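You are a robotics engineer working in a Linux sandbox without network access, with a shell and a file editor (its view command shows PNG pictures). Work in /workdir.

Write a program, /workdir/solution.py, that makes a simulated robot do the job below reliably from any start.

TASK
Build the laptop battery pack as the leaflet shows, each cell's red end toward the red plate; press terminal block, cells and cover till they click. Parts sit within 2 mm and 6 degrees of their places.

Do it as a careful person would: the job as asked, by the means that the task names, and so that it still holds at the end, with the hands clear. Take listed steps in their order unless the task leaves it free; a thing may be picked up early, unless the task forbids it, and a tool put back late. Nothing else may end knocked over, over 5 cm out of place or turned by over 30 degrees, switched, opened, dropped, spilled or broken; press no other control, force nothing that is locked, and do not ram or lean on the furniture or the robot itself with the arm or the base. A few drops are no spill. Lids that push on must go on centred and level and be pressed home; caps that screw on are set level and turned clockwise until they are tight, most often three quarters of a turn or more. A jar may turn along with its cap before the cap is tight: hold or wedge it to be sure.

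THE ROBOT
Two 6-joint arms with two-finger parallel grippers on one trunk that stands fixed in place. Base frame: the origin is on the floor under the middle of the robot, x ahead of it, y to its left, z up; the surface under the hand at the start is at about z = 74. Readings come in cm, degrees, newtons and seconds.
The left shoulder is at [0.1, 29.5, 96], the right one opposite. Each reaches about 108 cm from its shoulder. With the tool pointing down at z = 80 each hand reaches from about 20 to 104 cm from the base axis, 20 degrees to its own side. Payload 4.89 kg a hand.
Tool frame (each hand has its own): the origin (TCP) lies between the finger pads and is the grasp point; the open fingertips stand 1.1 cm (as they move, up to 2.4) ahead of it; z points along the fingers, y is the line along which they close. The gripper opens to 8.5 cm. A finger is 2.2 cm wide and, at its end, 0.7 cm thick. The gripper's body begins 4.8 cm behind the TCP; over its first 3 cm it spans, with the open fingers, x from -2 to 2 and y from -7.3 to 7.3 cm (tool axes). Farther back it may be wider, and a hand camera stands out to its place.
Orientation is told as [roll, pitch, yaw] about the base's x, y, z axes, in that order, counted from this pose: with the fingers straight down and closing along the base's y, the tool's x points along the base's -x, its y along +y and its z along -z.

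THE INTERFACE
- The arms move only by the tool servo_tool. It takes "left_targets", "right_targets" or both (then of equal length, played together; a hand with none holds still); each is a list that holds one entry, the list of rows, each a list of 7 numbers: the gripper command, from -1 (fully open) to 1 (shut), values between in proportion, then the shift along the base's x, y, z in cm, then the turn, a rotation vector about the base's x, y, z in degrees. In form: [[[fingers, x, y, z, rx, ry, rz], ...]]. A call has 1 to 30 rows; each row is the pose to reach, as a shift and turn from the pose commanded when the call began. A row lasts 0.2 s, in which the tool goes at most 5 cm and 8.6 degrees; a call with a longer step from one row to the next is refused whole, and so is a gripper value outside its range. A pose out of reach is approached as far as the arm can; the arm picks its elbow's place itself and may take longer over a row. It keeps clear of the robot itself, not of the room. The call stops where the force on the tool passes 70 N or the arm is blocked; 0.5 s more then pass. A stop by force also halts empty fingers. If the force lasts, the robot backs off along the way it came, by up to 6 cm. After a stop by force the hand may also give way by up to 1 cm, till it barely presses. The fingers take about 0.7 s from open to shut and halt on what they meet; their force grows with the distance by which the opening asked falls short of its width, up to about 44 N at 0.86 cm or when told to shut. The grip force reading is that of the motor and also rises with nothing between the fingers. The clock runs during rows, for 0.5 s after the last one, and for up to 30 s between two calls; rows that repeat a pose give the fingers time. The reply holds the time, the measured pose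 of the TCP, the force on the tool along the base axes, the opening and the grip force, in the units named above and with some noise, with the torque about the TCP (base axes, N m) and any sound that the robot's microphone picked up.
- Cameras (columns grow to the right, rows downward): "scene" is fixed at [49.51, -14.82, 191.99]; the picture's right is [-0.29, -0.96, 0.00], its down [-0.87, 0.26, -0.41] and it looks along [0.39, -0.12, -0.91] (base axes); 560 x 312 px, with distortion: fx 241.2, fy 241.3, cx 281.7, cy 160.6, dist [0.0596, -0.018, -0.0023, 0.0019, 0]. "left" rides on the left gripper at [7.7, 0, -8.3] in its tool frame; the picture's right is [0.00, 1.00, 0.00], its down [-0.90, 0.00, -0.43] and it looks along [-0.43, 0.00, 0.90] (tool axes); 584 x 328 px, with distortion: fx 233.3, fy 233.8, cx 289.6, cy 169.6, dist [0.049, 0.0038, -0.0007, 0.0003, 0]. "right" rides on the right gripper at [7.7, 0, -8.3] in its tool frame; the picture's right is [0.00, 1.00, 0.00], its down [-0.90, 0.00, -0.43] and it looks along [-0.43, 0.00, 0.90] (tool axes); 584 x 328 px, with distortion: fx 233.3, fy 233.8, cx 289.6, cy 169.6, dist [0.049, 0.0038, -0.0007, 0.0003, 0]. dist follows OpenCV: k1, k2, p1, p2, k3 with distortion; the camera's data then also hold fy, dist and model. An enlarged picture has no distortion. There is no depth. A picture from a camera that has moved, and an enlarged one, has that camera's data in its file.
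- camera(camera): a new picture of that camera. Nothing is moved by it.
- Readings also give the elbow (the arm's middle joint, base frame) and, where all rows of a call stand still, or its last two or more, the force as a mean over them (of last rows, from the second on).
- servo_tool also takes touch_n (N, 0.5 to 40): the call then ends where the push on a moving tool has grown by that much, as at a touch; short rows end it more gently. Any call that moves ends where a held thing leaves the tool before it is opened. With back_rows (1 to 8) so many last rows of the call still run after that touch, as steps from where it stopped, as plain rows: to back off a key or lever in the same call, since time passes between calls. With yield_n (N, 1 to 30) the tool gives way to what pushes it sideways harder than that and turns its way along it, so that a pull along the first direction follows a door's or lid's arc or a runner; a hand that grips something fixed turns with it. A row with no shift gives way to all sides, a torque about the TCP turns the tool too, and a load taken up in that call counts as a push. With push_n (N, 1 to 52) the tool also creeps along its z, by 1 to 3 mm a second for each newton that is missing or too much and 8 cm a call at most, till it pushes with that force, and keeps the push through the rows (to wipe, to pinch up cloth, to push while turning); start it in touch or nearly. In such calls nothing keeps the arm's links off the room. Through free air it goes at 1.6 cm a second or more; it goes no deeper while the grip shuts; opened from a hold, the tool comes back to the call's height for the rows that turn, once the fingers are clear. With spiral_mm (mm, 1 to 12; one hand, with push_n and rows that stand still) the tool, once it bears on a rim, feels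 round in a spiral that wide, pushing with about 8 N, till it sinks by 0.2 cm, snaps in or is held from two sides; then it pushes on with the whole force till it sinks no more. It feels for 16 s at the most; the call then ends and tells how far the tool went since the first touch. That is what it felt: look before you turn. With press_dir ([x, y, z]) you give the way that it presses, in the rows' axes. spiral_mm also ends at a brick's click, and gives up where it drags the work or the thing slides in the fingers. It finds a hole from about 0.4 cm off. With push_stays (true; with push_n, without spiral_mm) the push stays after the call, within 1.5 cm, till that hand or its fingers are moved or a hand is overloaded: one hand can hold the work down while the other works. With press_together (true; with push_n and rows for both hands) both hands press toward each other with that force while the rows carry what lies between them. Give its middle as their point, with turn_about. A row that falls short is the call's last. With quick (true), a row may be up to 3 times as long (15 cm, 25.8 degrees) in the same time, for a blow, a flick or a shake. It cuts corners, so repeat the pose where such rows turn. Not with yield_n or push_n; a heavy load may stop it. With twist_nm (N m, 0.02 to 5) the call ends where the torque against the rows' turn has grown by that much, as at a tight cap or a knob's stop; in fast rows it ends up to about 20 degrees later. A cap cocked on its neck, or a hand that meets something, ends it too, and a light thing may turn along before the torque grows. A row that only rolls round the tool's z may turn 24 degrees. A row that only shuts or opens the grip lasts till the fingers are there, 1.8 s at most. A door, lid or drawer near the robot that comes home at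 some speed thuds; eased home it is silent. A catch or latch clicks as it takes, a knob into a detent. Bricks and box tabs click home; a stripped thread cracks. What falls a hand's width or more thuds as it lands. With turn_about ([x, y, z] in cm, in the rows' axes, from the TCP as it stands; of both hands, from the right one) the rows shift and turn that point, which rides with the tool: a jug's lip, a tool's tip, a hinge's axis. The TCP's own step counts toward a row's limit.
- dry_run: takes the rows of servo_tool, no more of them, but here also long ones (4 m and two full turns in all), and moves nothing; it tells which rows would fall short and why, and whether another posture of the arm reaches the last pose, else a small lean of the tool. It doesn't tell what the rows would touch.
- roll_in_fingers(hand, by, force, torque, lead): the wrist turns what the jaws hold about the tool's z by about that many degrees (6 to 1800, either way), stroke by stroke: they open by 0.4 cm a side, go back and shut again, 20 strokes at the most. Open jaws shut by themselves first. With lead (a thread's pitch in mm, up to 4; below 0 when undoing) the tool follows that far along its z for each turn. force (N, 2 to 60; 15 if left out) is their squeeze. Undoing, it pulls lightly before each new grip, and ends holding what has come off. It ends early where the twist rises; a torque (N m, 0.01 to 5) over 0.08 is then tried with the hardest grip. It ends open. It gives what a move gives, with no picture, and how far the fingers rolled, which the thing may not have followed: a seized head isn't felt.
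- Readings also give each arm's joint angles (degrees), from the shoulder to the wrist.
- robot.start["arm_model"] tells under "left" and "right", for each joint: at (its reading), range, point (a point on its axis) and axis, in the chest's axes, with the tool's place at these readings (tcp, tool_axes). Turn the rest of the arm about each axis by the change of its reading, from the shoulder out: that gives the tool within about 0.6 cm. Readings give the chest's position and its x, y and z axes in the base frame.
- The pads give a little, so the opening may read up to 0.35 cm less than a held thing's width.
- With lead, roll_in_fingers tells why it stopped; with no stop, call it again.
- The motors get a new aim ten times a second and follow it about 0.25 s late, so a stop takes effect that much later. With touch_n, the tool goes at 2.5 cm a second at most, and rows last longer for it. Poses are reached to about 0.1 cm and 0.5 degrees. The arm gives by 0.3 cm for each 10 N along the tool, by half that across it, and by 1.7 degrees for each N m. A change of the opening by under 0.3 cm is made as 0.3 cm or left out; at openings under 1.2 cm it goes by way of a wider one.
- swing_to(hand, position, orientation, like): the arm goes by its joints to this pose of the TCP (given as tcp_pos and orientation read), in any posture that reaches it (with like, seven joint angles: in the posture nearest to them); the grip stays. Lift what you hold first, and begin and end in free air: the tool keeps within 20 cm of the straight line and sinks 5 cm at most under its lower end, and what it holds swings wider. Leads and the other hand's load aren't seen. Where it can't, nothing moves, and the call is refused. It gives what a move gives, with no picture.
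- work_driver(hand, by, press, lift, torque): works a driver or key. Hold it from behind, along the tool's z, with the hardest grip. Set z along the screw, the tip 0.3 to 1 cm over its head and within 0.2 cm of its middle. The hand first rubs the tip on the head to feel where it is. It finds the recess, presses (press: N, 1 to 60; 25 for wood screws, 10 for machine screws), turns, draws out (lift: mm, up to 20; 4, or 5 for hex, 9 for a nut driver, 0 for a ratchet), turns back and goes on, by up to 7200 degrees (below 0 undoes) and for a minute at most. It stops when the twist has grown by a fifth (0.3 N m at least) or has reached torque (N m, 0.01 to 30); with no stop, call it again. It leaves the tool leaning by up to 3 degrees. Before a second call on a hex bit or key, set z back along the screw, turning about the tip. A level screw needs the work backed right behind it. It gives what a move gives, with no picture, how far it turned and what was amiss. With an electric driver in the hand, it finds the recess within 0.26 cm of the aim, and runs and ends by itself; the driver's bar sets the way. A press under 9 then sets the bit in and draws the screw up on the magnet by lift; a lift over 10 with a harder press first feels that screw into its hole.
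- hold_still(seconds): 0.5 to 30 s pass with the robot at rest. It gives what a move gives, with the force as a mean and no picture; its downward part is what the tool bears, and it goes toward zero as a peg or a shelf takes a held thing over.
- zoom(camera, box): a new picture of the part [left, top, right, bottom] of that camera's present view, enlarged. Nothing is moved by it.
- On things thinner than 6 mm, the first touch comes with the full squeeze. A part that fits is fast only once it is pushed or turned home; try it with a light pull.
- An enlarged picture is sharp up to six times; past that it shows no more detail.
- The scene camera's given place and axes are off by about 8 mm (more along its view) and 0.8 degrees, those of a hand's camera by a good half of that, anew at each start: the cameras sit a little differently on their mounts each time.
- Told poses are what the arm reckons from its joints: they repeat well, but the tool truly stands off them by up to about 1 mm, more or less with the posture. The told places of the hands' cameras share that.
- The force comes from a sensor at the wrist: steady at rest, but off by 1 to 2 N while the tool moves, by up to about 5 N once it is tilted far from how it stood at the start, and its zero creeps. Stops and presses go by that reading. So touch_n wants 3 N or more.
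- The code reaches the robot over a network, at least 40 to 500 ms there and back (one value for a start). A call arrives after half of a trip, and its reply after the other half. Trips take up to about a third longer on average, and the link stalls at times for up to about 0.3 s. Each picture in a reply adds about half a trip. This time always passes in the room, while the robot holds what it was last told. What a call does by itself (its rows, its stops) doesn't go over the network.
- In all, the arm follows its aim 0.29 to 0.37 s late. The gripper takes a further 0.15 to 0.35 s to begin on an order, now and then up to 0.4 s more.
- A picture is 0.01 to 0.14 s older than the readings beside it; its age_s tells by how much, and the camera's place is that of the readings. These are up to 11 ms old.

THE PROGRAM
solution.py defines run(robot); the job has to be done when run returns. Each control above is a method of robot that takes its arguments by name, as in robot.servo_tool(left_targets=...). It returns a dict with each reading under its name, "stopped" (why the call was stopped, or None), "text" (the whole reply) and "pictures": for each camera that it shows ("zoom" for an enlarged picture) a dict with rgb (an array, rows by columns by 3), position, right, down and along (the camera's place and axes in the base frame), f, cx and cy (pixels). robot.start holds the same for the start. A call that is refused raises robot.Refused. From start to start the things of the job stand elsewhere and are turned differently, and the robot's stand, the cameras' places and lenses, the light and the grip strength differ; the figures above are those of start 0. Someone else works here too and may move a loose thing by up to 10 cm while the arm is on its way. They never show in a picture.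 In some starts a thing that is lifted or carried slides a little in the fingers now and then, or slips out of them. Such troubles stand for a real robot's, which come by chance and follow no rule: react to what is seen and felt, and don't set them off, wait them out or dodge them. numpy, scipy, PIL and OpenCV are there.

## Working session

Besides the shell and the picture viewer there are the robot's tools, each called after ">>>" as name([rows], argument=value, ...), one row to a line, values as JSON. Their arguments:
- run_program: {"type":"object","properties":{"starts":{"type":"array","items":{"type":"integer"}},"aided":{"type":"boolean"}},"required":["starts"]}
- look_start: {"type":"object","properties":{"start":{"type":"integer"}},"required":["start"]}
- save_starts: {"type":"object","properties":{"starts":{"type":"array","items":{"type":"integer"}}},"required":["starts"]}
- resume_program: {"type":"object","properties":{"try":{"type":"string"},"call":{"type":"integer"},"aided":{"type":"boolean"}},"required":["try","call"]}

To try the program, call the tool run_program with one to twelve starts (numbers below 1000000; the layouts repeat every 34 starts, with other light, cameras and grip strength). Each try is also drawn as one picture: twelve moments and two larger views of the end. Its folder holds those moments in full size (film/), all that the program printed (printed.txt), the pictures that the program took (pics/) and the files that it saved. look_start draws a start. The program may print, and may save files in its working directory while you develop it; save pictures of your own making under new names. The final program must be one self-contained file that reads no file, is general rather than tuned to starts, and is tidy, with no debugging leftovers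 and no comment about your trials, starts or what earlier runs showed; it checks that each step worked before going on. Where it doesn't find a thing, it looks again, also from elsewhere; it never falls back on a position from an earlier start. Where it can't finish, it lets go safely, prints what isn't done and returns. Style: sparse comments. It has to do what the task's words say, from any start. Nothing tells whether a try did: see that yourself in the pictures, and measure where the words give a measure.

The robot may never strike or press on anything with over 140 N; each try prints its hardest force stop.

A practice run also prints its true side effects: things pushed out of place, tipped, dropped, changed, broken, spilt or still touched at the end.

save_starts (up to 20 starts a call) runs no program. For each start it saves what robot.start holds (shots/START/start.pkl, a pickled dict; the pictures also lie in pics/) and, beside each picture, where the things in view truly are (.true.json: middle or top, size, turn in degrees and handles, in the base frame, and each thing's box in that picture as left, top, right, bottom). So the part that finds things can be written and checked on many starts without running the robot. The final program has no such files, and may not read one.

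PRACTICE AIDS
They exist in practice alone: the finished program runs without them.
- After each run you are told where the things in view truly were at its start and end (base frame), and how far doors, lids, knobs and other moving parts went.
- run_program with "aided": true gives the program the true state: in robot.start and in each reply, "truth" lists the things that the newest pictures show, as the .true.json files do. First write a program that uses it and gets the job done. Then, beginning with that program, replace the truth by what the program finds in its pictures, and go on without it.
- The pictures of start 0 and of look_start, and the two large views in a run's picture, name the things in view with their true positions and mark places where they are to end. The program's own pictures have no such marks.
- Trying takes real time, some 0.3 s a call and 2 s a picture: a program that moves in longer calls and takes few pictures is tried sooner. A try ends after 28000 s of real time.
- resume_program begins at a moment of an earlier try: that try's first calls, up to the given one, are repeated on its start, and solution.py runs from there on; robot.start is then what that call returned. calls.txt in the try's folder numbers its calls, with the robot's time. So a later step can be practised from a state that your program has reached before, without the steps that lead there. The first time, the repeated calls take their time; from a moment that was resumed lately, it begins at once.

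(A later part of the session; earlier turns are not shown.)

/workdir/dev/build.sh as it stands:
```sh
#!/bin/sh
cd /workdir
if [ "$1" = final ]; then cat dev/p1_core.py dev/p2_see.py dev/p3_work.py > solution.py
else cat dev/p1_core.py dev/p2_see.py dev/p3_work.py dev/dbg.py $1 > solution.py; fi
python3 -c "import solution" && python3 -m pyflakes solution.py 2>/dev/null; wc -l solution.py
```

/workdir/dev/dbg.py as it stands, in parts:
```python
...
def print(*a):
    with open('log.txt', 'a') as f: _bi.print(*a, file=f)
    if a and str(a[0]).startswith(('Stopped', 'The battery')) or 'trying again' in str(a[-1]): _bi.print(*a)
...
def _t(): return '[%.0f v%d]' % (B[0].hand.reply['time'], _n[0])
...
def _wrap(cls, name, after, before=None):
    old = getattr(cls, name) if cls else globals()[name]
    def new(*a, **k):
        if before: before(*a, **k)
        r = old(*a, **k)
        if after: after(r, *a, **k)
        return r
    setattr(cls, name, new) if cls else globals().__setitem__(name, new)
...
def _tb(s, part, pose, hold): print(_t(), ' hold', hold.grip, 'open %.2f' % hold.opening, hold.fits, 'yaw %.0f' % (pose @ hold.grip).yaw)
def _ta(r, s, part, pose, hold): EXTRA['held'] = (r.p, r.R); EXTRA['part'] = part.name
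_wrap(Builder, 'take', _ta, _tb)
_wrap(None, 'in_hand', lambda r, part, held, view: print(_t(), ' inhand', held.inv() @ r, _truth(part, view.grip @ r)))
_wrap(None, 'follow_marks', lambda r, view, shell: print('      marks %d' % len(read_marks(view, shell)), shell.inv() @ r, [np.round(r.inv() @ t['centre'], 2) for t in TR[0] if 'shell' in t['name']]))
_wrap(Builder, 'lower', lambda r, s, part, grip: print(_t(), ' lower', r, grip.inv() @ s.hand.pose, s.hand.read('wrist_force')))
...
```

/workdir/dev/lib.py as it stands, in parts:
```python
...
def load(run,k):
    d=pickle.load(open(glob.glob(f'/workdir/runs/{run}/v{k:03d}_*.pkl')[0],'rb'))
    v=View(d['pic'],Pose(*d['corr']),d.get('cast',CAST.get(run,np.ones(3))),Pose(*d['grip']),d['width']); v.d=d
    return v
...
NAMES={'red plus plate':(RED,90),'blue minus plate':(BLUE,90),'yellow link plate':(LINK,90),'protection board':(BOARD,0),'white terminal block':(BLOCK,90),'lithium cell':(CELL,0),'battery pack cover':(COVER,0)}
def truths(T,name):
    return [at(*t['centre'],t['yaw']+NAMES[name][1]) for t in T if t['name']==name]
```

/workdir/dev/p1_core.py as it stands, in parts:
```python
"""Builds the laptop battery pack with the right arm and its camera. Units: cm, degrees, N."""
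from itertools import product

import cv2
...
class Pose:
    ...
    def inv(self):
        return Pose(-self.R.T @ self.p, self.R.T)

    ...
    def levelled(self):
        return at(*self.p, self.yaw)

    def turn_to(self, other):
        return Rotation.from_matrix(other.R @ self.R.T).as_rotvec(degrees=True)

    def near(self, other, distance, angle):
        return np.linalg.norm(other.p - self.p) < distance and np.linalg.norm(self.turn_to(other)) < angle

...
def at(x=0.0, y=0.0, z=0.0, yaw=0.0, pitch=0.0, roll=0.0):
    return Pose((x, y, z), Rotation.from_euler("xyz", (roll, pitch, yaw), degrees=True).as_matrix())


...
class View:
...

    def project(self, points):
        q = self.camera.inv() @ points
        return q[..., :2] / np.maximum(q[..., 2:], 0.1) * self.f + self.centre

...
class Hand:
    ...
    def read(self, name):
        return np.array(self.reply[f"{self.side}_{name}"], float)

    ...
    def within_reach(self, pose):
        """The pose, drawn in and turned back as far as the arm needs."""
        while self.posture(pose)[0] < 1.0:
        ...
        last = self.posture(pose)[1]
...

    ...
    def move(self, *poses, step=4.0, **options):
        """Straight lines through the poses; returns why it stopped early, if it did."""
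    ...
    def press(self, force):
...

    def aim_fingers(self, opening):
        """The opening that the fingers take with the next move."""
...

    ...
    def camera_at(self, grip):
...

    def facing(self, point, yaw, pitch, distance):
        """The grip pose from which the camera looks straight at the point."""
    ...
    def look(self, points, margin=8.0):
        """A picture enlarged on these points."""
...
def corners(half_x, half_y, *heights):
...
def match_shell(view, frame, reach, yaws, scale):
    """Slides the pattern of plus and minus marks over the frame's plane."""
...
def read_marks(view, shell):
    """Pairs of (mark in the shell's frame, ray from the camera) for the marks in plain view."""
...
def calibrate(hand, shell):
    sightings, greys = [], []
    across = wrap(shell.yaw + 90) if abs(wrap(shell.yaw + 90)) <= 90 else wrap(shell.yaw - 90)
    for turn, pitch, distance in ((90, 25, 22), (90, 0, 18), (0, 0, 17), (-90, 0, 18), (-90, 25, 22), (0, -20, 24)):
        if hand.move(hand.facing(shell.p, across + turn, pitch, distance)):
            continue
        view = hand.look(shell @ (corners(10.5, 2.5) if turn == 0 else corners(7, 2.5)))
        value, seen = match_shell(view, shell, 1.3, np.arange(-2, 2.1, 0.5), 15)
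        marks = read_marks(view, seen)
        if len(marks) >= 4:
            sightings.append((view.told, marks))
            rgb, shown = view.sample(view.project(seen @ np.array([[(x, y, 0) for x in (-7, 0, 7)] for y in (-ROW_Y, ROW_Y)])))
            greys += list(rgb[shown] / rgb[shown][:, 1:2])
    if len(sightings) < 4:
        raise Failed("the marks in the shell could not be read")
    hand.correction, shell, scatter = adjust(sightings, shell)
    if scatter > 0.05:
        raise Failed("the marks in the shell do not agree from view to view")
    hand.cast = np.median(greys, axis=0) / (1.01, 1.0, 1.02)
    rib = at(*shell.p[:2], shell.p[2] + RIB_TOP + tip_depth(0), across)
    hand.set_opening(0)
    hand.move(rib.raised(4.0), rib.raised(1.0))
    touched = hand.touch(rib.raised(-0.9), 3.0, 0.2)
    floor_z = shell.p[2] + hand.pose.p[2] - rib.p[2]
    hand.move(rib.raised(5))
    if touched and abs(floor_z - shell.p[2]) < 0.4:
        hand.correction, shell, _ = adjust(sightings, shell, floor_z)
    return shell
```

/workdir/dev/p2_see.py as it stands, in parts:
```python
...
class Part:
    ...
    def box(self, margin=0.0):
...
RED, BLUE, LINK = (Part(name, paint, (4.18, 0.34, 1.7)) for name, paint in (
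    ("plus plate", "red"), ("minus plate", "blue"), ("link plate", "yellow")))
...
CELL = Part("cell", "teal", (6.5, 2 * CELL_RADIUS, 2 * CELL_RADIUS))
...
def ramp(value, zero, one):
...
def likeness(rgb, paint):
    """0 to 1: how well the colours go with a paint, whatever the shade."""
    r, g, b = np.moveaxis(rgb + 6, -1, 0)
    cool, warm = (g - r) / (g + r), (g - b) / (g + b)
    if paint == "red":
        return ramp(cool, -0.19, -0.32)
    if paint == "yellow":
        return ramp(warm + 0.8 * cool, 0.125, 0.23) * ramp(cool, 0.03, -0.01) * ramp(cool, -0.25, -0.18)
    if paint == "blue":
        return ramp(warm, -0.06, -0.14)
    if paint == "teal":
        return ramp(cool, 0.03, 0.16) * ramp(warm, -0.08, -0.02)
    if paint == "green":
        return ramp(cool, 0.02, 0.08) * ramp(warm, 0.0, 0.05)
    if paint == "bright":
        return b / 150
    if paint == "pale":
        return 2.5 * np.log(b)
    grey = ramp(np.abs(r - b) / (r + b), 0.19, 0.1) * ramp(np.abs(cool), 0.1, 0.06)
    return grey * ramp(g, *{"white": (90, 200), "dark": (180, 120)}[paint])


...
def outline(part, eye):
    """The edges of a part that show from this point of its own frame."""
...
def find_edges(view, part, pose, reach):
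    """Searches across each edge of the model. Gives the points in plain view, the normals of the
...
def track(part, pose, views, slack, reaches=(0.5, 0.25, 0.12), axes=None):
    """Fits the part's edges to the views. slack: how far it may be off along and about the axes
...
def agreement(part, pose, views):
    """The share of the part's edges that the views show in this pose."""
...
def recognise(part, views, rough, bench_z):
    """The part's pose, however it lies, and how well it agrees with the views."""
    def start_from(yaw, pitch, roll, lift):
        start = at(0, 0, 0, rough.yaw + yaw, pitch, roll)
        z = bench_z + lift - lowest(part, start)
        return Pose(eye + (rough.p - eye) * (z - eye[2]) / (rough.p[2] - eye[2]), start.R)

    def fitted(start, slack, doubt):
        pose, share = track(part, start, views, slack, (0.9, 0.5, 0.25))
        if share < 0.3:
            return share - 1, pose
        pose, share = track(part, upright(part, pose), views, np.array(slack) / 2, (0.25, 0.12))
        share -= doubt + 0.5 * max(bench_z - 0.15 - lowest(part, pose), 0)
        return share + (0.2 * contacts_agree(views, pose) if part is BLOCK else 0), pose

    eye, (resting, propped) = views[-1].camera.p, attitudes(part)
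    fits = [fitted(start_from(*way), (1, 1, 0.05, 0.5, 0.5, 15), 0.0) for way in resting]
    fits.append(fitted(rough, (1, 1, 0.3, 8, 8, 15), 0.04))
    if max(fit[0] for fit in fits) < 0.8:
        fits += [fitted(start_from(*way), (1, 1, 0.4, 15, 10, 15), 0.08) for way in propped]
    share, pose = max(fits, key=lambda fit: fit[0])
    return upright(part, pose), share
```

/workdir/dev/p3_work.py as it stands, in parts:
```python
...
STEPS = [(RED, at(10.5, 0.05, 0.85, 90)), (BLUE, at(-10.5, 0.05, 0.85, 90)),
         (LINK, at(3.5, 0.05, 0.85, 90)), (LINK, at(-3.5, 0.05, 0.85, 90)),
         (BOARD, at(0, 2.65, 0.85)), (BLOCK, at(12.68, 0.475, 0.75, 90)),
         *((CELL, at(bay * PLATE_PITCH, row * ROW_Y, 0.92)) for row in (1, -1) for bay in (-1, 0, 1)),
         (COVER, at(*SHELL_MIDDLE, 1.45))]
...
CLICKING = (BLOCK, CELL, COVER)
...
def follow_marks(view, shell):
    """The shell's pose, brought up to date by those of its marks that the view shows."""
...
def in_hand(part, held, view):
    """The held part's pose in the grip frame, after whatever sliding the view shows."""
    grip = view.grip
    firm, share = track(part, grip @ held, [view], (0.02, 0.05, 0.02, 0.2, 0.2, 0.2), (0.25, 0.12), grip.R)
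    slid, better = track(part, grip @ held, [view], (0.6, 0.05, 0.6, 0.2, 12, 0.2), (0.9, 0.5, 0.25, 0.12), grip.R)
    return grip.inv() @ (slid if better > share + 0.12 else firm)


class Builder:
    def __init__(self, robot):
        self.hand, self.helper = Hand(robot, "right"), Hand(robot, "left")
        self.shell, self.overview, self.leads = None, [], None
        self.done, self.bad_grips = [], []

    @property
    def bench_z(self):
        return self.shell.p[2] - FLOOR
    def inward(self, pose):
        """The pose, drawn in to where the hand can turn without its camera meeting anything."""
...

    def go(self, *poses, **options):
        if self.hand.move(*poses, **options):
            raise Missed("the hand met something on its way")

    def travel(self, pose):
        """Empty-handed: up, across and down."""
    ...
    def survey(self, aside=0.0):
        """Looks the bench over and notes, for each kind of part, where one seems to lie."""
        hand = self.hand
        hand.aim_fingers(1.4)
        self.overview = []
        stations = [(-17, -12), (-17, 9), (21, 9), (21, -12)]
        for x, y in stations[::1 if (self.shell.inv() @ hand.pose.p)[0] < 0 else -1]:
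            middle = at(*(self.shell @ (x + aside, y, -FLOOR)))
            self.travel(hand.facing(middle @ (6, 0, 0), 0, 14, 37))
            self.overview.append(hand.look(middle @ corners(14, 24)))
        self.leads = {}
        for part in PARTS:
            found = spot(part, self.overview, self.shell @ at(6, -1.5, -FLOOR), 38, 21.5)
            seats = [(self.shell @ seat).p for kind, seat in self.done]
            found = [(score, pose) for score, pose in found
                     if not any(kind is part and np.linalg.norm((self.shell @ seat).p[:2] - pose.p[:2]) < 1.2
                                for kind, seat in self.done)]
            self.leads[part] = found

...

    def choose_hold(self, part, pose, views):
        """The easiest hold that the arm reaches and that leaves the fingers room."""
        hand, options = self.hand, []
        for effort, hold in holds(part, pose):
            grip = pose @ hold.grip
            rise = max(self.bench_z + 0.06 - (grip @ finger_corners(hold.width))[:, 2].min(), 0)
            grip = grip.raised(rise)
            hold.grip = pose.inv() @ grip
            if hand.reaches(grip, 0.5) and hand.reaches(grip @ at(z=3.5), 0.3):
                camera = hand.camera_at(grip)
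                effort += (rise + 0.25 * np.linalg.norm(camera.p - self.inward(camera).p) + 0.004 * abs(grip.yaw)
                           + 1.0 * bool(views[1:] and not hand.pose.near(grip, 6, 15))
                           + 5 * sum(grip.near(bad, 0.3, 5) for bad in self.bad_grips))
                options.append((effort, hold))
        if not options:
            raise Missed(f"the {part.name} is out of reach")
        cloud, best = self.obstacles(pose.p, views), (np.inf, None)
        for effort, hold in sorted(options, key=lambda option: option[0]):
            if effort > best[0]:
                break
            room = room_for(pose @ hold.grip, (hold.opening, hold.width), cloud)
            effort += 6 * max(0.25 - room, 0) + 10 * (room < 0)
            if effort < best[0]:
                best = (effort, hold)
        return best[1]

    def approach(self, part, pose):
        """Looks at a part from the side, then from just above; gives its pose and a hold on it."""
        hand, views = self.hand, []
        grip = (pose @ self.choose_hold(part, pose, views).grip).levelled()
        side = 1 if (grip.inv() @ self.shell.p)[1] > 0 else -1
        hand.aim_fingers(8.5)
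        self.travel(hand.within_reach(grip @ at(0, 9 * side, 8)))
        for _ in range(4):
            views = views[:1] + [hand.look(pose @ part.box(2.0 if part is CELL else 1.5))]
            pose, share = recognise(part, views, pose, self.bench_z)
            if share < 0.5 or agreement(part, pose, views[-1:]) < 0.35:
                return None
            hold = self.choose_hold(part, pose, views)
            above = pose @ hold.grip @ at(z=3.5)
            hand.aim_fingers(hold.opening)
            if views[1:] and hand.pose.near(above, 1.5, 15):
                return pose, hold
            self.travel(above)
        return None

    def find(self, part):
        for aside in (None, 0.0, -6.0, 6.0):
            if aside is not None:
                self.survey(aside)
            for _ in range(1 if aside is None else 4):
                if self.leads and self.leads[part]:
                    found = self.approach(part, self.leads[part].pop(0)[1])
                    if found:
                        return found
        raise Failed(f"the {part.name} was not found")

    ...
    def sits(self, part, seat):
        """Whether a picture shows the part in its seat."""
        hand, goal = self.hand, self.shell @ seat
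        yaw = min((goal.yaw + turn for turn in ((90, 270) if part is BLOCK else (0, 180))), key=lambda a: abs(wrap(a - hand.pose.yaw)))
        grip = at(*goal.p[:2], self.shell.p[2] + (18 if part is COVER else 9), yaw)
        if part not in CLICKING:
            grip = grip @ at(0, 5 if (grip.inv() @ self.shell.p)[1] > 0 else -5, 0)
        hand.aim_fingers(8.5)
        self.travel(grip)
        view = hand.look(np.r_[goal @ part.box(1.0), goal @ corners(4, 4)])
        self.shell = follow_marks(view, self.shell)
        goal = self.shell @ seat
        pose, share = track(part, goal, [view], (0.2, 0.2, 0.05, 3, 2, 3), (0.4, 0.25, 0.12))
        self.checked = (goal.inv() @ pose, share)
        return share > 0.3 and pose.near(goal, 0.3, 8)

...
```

View /tmp/m.png

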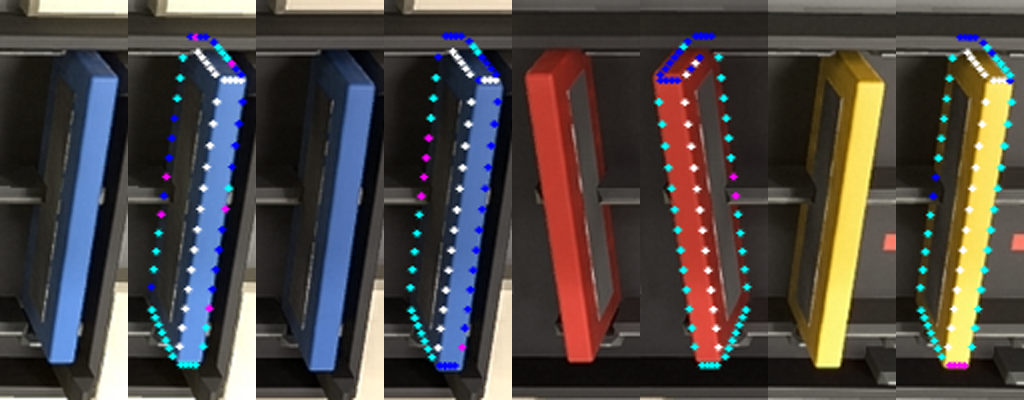

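```bash
cd /workdir && python3 - <<'E'
s=open('dev/p2_see.py').read()
s=s.replace("ramp(warm, -0.06, -0.14)","ramp(warm, -0.09, -0.18)")
s=s.replace('''    def fitted(start, slack, doubt):
        pose, share = track(part, start, views, slack, (0.9, 0.5, 0.25))
''','''    def fitted(start, slack, doubt, reaches=(0.9, 0.5, 0.25)):
        pose, share = track(part, start, views, slack, reaches)
''')
s=s.replace('''    fits.append(fitted(rough, (1, 1, 0.3, 8, 8, 15), 0.04))
''','''    fits.append(fitted(rough, (0.4, 0.4, 0.3, 8, 8, 8), 0.04, (0.4,)))
''')
open('dev/p2_see.py','w').write(s)

s=open('dev/p1_core.py').read()
s=s.replace('''    def project(self, points):''','''    def unmasked(self):
        view = copy(self)
        view.clear = np.ones_like(self.clear)
        return view

    def project(self, points):''')
s=s.replace("from itertools import product\n","from copy import copy\nfrom itertools import product\n")
a=s.index("    for turn, pitch, distance in ((90, 25, 22)");b=s.index("        marks = read_marks(view, seen)")
s=s[:a]+'''    for x, turn, pitch, distance in ((0, 90, 25, 22), (0, 90, 0, 18), (-8, 0, 0, 16), (0, 0, 0, 17), (8, 0, 0, 16),
                                     (0, -90, 0, 18), (0, -90, 25, 22), (0, 0, -20, 24)):
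        if hand.move(hand.facing(shell @ (x, 0, 0), across + turn, pitch, distance)):
            continue
        view = hand.look(shell @ (corners(10.5, 2.5) if turn == 0 else corners(7, 2.5)))
        value, seen = match_shell(view, shell, 1.3, np.arange(-2, 2.1, 0.5), 15)
'''+s[b:]
s=s.replace('''    floor_z = shell.p[2] + hand.pose.p[2] - rib.p[2]
''','''    if touched:
        hand.press(4.0)
    floor_z = shell.p[2] + hand.pose.p[2] - rib.p[2]
''')
open('dev/p1_core.py','w').write(s)

s=open('dev/p3_work.py').read()
a=s.index("    grip = view.grip\n    firm");b=s.index("class Builder")
s=s[:a]+'''    grip, views = view.grip, [view.unmasked()]
    firm, share = track(part, grip @ held, views, (0.01, 0.05, 0.01, 0.1, 0.1, 0.3), (0.25, 0.12), grip.R)
    slid, better = track(part, firm, views, (0.6, 0.002, 0.6, 0.1, 12, 0.05), (0.9, 0.5, 0.25, 0.12), grip.R)
    return grip.inv() @ (slid if better > share + 0.12 else firm)


'''+s[b:]
s=s.replace('''                camera = hand.camera_at(grip)
                effort += (rise + 0.25 * np.linalg.norm(camera.p - self.inward(camera).p) + 0.004 * abs(grip.yaw)
''','''                effort += (rise + 0.25 * self.outside(hand.camera_at(grip).p) + 0.006 * abs(grip.yaw)
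''')
s=s.replace('''    def go(self, *poses''','''    def outside(self, point):
        """How far a point lies beyond the open part of the bench."""
        place = (self.shell.inv() @ point)[:2]
        return float(np.linalg.norm(place - np.clip(place, (-27, -22), (38, 12))))

    def go(self, *poses''')
a=s.index("        hand, views = self.hand, []\n        grip = (pose @");b=s.index("    def find(self")
s=s[:a]+'''        hand, views = self.hand, []
        grip = (pose @ self.choose_hold(part, pose, views).grip).levelled()
        side = 1 if (grip.inv() @ self.shell.p)[1] > 0 else -1
        second = grip @ at(2, -8 * side, 7)
        stations = [grip @ at(2, 9 * side, 7), second if self.outside(second.p) < 4 else grip @ at(2, 16 * side, 6)]
        hand.aim_fingers(1.4)
        for station in stations:
            self.travel(hand.within_reach(station))
            views.append(hand.look(pose @ part.box(2.0)))
            seen, share = recognise(part, views, pose, self.bench_z)
            if share < 0.25 or share > 0.8 and part in CLICKING and seen.tilt < 5:
                break
        sides, pose = list(views), seen
        for _ in range(4):
            if share < 0.5 or agreement(part, pose, views[-1:]) < 0.3:
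                break
            hold = self.choose_hold(part, pose, views, stay=views != sides)
            above = pose @ hold.grip @ at(z=3.5)
            hand.aim_fingers(hold.opening)
            if views != sides and hand.pose.near(above, 1.5, 15):
                return pose, hold
            self.travel(above)
            views = sides + [hand.look(pose @ part.box(2.0 if part is CELL else 1.2))]
            pose, share = recognise(part, views, pose, self.bench_z)
        return None

'''+s[b:]
s=s.replace("def choose_hold(self, part, pose, views):","def choose_hold(self, part, pose, views, stay=False):")
s=s.replace("1.0 * bool(views[1:] and not hand.pose.near(grip, 6, 15))","(stay and not hand.pose.near(grip, 6, 15))")
s=s.replace('''        hand.aim_fingers(8.5)
        self.travel(grip)''','''        hand.aim_fingers(8.5 if part in CLICKING else 1.4)
        self.travel(grip)''')
s=s.replace('''            seats = [(self.shell @ seat).p for kind, seat in self.done]
''','')
open('dev/p3_work.py','w').write(s)
E
cat > dev/t_hand.py <<'E'
exec(open('/workdir/dev/lib.py').read())
BY={p.name:(p,n) for n,(p,_) in NAMES.items()}
for R in sys.argv[1:]:
    out=[]
    for f in sorted(glob.glob(f'/workdir/runs/{R}/v*_insert.pkl')):
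        k=int(f.split('/v')[-1][:3]);v=load(R,k);part,name=BY[v.d['extra']['part']];held=Pose(*v.d['extra']['held'])
        h=in_hand(part,held,v);T=truths(v.d['truth'] or [],name)
        t=min(T,key=lambda q:np.linalg.norm(q.p-(v.grip@h).p)) if T else None
        print(R[4:],k,part.name[:5],'moved',h.p-held.p,held.turn_to(h),'true-est',(v.grip.inv()@t.p-h.p) if t else '', '%.2f'%agreement(part,v.grip@h,[v.unmasked()]))
E
python3 dev/t_hand.py 010_start5 010_start12
cat > /tmp/a.py <<'E'
exec(open('/workdir/dev/lib.py').read())
for R in ('010_start5','010_start12'):
    for f in sorted(glob.glob(f'/workdir/runs/{R}/v*_sits.pkl'))[:6]:
        v=load(R,int(f.split('/v')[-1][:3]));part,seat=STEPS[v.d['extra']['done']];g=follow_marks(v,Pose(*v.d['extra']['shell']))@seat
        p,s=track(part,g,[v],(0.2, 0.2, 0.05, 3, 2, 3), (0.4, 0.25, 0.12));p2,s2=track(part,g,[v],(0.1, 0.1, 0.03, 1, 0.3, 1), (0.25, 0.12));print(part.name[:5],g.inv()@p,'%.2f'%s,g.inv()@p2,'%.2f'%s2)
E
python3 /tmp/a.py
```

```text
start5 15 plus  moved [-0.  0. -0.] [-0.01  0.    0.27] true-est [-0.08 -0.05 -0.14] 0.93
start5 19 minus moved [-0.01 -0.02 -0.  ] [-0.01  0.    0.24] true-est [-0.07  0.04 -0.16] 0.77
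start5 27 minus moved [ 0.01 -0.02  0.  ] [-0.    0.    0.11] true-est [ 0.01  0.03 -0.02] 0.73
start5 37 link  moved [0.   0.04 0.  ] [0.   0.   0.42] true-est [-0.04 -0.02  0.07] 0.85
start5 41 link  moved [-0.01  0.02 -0.  ] [-0.01  0.    0.24] true-est [-0.06 -0.05 -0.14] 0.83
start5 90 prote moved [-0.    0.03 -0.  ] [ 0.01 -0.01  0.47] true-est [-0.06 -0.08 -0.26] 0.83
start5 94 termi moved [-0.05 -0.02 -0.09] [0.02 3.46 0.  ] true-est [0.   0.09 0.04] 0.98
start5 98 cell moved [-0.01  0.05 -0.01] [0.   0.   0.31] true-est [-0.1  -0.09  0.01] 0.71
start5 110 cell moved [-0.01 -0.   -0.01] [-0.    0.    0.23] true-est [-0.05 -0.11 -0.07] 0.70
start5 114 cell moved [ 0.01 -0.01  0.01] [-0.   0.   0.1] true-est [ 0.12  0.07 -0.07] 0.86
start5 118 cell moved [-0.01  0.03 -0.01] [-0.    0.    0.31] true-est [-0.09 -0.09 -0.08] 0.75
start5 122 cell moved [-0.01  0.02 -0.01] [ 0.   -0.01  0.42] true-est [ 0.02 -0.09 -0.07] 0.74
start5 131 cell moved [-0.01 -0.02 -0.01] [ 0.   -0.02  0.17] true-est [-0.04  0.08 -0.02] 0.81
start5 135 cover moved [-0.   -0.   -0.01] [-0.   -0.1   0.07] true-est [ 0.06  0.04 -0.16] 0.93
start12 15 plus  moved [-0.   -0.01 -0.  ] [ 0.    0.   -0.07] true-est [-0.01  0.03  0.02] 0.92
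start12 20 minus moved [-0.11 -0.    0.02] [ 0.02 -0.42 -0.05] true-est [ 0.04  0.03 -0.09] 0.73
start12 24 link  moved [-0.01 -0.02 -0.  ] [ 0.    0.   -0.02] true-est [-0.    0.01 -0.03] 0.96
start12 29 link  moved [-0.   -0.01 -0.  ] [ 0.    0.01 -0.02] true-est [-0.    0.02 -0.01] 1.00
start12 33 prote moved [-0.1  -0.01  0.11] [ 0.01 -0.24  0.09] true-est [ 0.08  0.06 -0.05] 0.84
start12 37 termi moved [ 0.01 -0.06  0.01] [ 0.01  0.   -0.03] true-est [ 0.05  0.05 -0.11] 0.82
start12 41 cell moved [-0.02  0.02 -0.01] [-0.   -0.03  0.1 ] true-est [-0.04 -0.06 -0.08] 0.81
start12 45 cell moved [-0. -0.  0.] [ 0.   -0.04  0.38] true-est [ 0.05 -0.01 -0.  ] 0.71
start12 49 cell moved [-0. -0.  0.] [ 0.   -0.05 -0.  ] true-est [-0.04  0.01  0.04] 0.78
start12 53 cell moved [-0.01  0.01 -0.01] [-0.   -0.01  0.11] true-est [-0.01  0.02 -0.06] 0.83
start12 59 cell moved [ 0.   -0.03  0.01] [ 0.   -0.06  0.15] true-est [ 0.04 -0.01 -0.03] 0.68
start12 63 cell moved [-0.02  0.02 -0.01] [ 0.   -0.04  0.06] true-est [-0.06  0.01 -0.07] 0.80
start12 67 cover moved [ 0.01 -0.08  0.01] [ 0.   -0.02 -0.01] true-est [ 0.    0.04 -0.09] 0.94
plus  (0.08 -0.03 0.01 | 0.6 -0.7 0.5) 0.92 (0.07 -0.03 0.01 | 0.5 -0.0 0.3) 0.92
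minus (0.13 0.11 -0.00 | 6.1 -2.6 -0.9) 0.44 (-0.03 0.00 0.00 | 0.0 -0.0 0.0) 0.49
minus (0.15 0.23 0.00 | 12.0 -2.5 -0.3) 0.61 (0.03 0.04 0.01 | -0.0 -0.1 -0.0) 0.54
link  (-0.01 0.02 0.00 | 0.5 -0.2 0.6) 0.81 (-0.01 0.02 0.00 | 0.4 -0.0 0.6) 0.81
link  (0.13 0.05 -0.01 | 4.2 -3.5 -1.0) 0.74 (0.02 -0.03 0.00 | -0.7 0.0 0.1) 0.84
prote (0.04 0.04 0.00 | 0.1 0.6 -0.2) 0.63 (0.01 0.04 -0.00 | 0.0 0.1 -0.3) 0.64
plus  (-0.07 -0.00 0.01 | 0.7 -0.6 0.4) 0.87 (-0.07 -0.01 0.01 | 0.6 -0.1 0.3) 0.89
minus (0.16 0.10 -0.00 | 3.4 -2.3 -1.0) 0.54 (0.07 0.04 0.01 | 0.1 -0.0 -0.3) 0.51
link  (-0.04 -0.02 0.01 | 0.5 -0.5 0.3) 0.90 (-0.04 -0.02 0.01 | 0.4 -0.1 0.3) 0.89
link  (0.01 0.00 0.01 | -0.7 -0.5 -0.2) 0.89 (0.01 0.00 0.01 | -0.6 -0.1 -0.1) 0.89
prote (0.02 0.04 -0.01 | 0.4 -0.2 0.0) 0.79 (0.02 0.03 0.00 | 0.3 -0.1 0.1) 0.79
termi (-0.03 0.08 -0.02 | 5.9 1.6 -0.4) 0.82 (-0.02 -0.03 -0.01 | -0.1 0.0 0.0) 0.82
```

```bash
cd /workdir && cat > /tmp/a.py <<'E'
exec(open('/workdir/dev/lib.py').read())
ims=[]
for R,k,i in (('010_start5',20,1),('010_start12',21,1)):
    v=load(R,k);sh=follow_marks(v,Pose(*v.d['extra']['shell']));g=sh@STEPS[i][1]
    u=v.project(g.p).astype(int)
    print(v.rgb[u[1]-30,u[0]-20:u[0]+28:2].astype(int).T); print(likeness(v.rgb[u[1]-30,u[0]-20:u[0]+28:2],'blue'))
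    e=outline(BLUE,g.inv()@v.camera.p);pts,n,c=find_edges(v,BLUE,g,.25);m=((g@pts-v.camera.p)*n).sum(1)
    sel=(abs(pts[:,0])<2)&(pts[:,2]>.7);print(np.c_[pts[sel,:2],m[sel],c[sel]].T)
E
python3 /tmp/a.py
```

```text
[[ 19  18  18  17  21  30  35  43  45  45  40  71  37  34  39  88  98  98 101 102 102  45   6   9]
 [ 18  17  17  16  22  34  38  42  43  43  39  76  48  48  64 127 141 143 145 146 145  69  10  11]
 [ 14  13  13  13  24  42  40  38  39  39  35  83  65  71 108 204 227 229 230 232 228 119  23  17]]
[0.   0.   0.   0.   0.   0.   0.   0.   0.   0.   0.   0.   0.49 0.97 1.   1.   1.   1.   1.   1.   1.   1.   1.   0.78]
[[-1.79 -1.49 -1.19 -0.9  -0.6  -0.3   0.    0.3   0.6   0.9   1.19  1.49  1.79 -1.79 -1.49 -1.19 -0.9  -0.6  -0.3   0.    0.3   0.6   0.9   1.19  1.49  1.79]
 [-0.16 -0.16 -0.16 -0.16 -0.16 -0.16 -0.16 -0.16 -0.16 -0.16 -0.16 -0.16 -0.16  0.17  0.17  0.17  0.17  0.17  0.17  0.17  0.17  0.17  0.17  0.17  0.17  0.17]
 [-0.   -0.   -0.    0.   -0.    0.   -0.    0.    0.    0.    0.    0.    0.   -0.29 -0.29 -0.29 -0.29  0.   -0.3  -0.3   0.21  0.21  0.21 -0.31  0.05  0.01]
 [ 0.4   0.4   0.4   0.4   0.4   0.4   0.4   0.4   0.4   0.4   0.4   0.4   0.4   0.    0.    0.    0.    1.    0.    0.    1.    1.    1.    0.    1.    1.  ]]
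[[ 14  14  14  13  13  15  22  27  32  30  29  29  36  29  25  45  76  79  80  81  81  77  13   3]
 [ 13  12  13  13  11  16  25  29  31  29  28  30  45  40  39  72 113 115 117 118 118 111  27   6]
 [  9   9   9  10  10  18  30  30  28  26  25  30  57  59  62 122 185 190 191 192 193 177  55  14]]
[0.   0.   0.   0.   0.   0.   0.   0.   0.   0.   0.   0.   0.18 0.81 1.   1.   1.   1.   1.   1.   1.   1.   1.   1.  ]
[[-1.79 -1.49 -1.19 -0.9  -0.6  -0.3   0.    0.3   0.6   0.9   1.19  1.49  1.79 -1.79 -1.49 -1.19 -0.9  -0.6  -0.3   0.    0.3   0.6   0.9   1.19  1.49  1.79]
 [-0.16 -0.16 -0.16 -0.16 -0.16 -0.16 -0.16 -0.16 -0.16 -0.16 -0.16 -0.16 -0.16  0.17  0.17  0.17  0.17  0.17  0.17  0.17  0.17  0.17  0.17  0.17  0.17  0.17]
 [ 0.04  0.03  0.04  0.03  0.04  0.04  0.04  0.04  0.03  0.04  0.04  0.03  0.04  0.23  0.23  0.23  0.23  0.06  0.23  0.23  0.23  0.23  0.23  0.23  0.07  0.04]
 [ 0.4   0.4   0.4   0.4   0.4   0.4   0.4   0.4   0.4   0.4   0.4   0.4   0.4   1.    1.    1.    1.    1.    1.    1.    1.    1.    1.    1.    1.    1.  ]]
```

```bash
cd /workdir && python3 - <<'E'
s=open('dev/p2_see.py').read()
s=s.replace("ramp(warm, -0.09, -0.18)","ramp(warm, -0.07, -0.15) * ramp(b - r, 12, 25)")
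open('dev/p2_see.py','w').write(s)
s=open('dev/p3_work.py').read()
s=s.replace("(slid if better > share + 0.12 else firm)","(slid if better > share + 0.12 and not slid.near(firm, 0.18, 2.5) else firm)")
s=s.replace('''        pose, share = track(part, goal, [view], (0.2, 0.2, 0.05, 3, 2, 3), (0.4, 0.25, 0.12))
''','''        pose, share = track(part, goal, [view], (0.1, 0.1, 0.03, 1, 0.3, 1), (0.25, 0.12))
''').replace("return share > 0.3 and pose.near(goal, 0.3, 8)","return share > 0.45 and pose.near(goal, 0.3, 8)")
open('dev/p3_work.py','w').write(s)
s=open('dev/dbg.py').read()
s=s.replace("def _ta(r, s, part, pose, hold):","def _ta(r, s, part, pose, hold): print(_t(), ' taken', '%.2f' % s.hand.opening);")
s=s.replace("""_wrap(None, 'follow_marks', lambda r, view, shell: print(""","""_wrap(None, 'follow_marks', lambda r, view, shell: r.near(shell, .1, .3) or print(""")
open('dev/dbg.py','w').write(s)
E
python3 dev/t_hand.py 010_start5 010_start12 | grep -E "minus|prote"; python3 - <<'E'
exec(open('/workdir/dev/lib.py').read())
for R,k in (('010_start5',20),('010_start5',28),('010_start12',21)):
    v=load(R,k);part,seat=STEPS[1];g=follow_marks(v,Pose(*v.d['extra']['shell']))@seat
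    p2,s2=track(part,g,[v],(0.1, 0.1, 0.03, 1, 0.3, 1), (0.25, 0.12));print(part.name[:5],g.inv()@p2,'%.2f'%s2)
E
dev/build.sh
```

```text
start5 19 minus moved [-0.01 -0.01 -0.  ] [0.   0.   0.25] true-est [-0.07  0.03 -0.16] 0.69
start5 27 minus moved [ 0.01 -0.02  0.  ] [-0.    0.    0.07] true-est [ 0.01  0.04 -0.02] 0.77
start5 90 prote moved [-0.    0.03 -0.  ] [ 0.01 -0.01  0.47] true-est [-0.06 -0.08 -0.26] 0.83
start12 20 minus moved [-0.  0. -0.] [ 0.01  0.   -0.06] true-est [-0.07  0.03 -0.07] 0.69
start12 33 prote moved [ 0.   -0.01  0.  ] [ 0.01 -0.02  0.09] true-est [-0.01  0.06  0.06] 0.84
minus (-0.04 0.01 0.00 | 0.0 -0.0 -0.0) 0.70
minus (0.03 0.04 0.01 | 0.0 -0.1 0.0) 0.70
minus (0.07 0.04 0.01 | -0.1 -0.1 -0.2) 0.71
1246 solution.py
```

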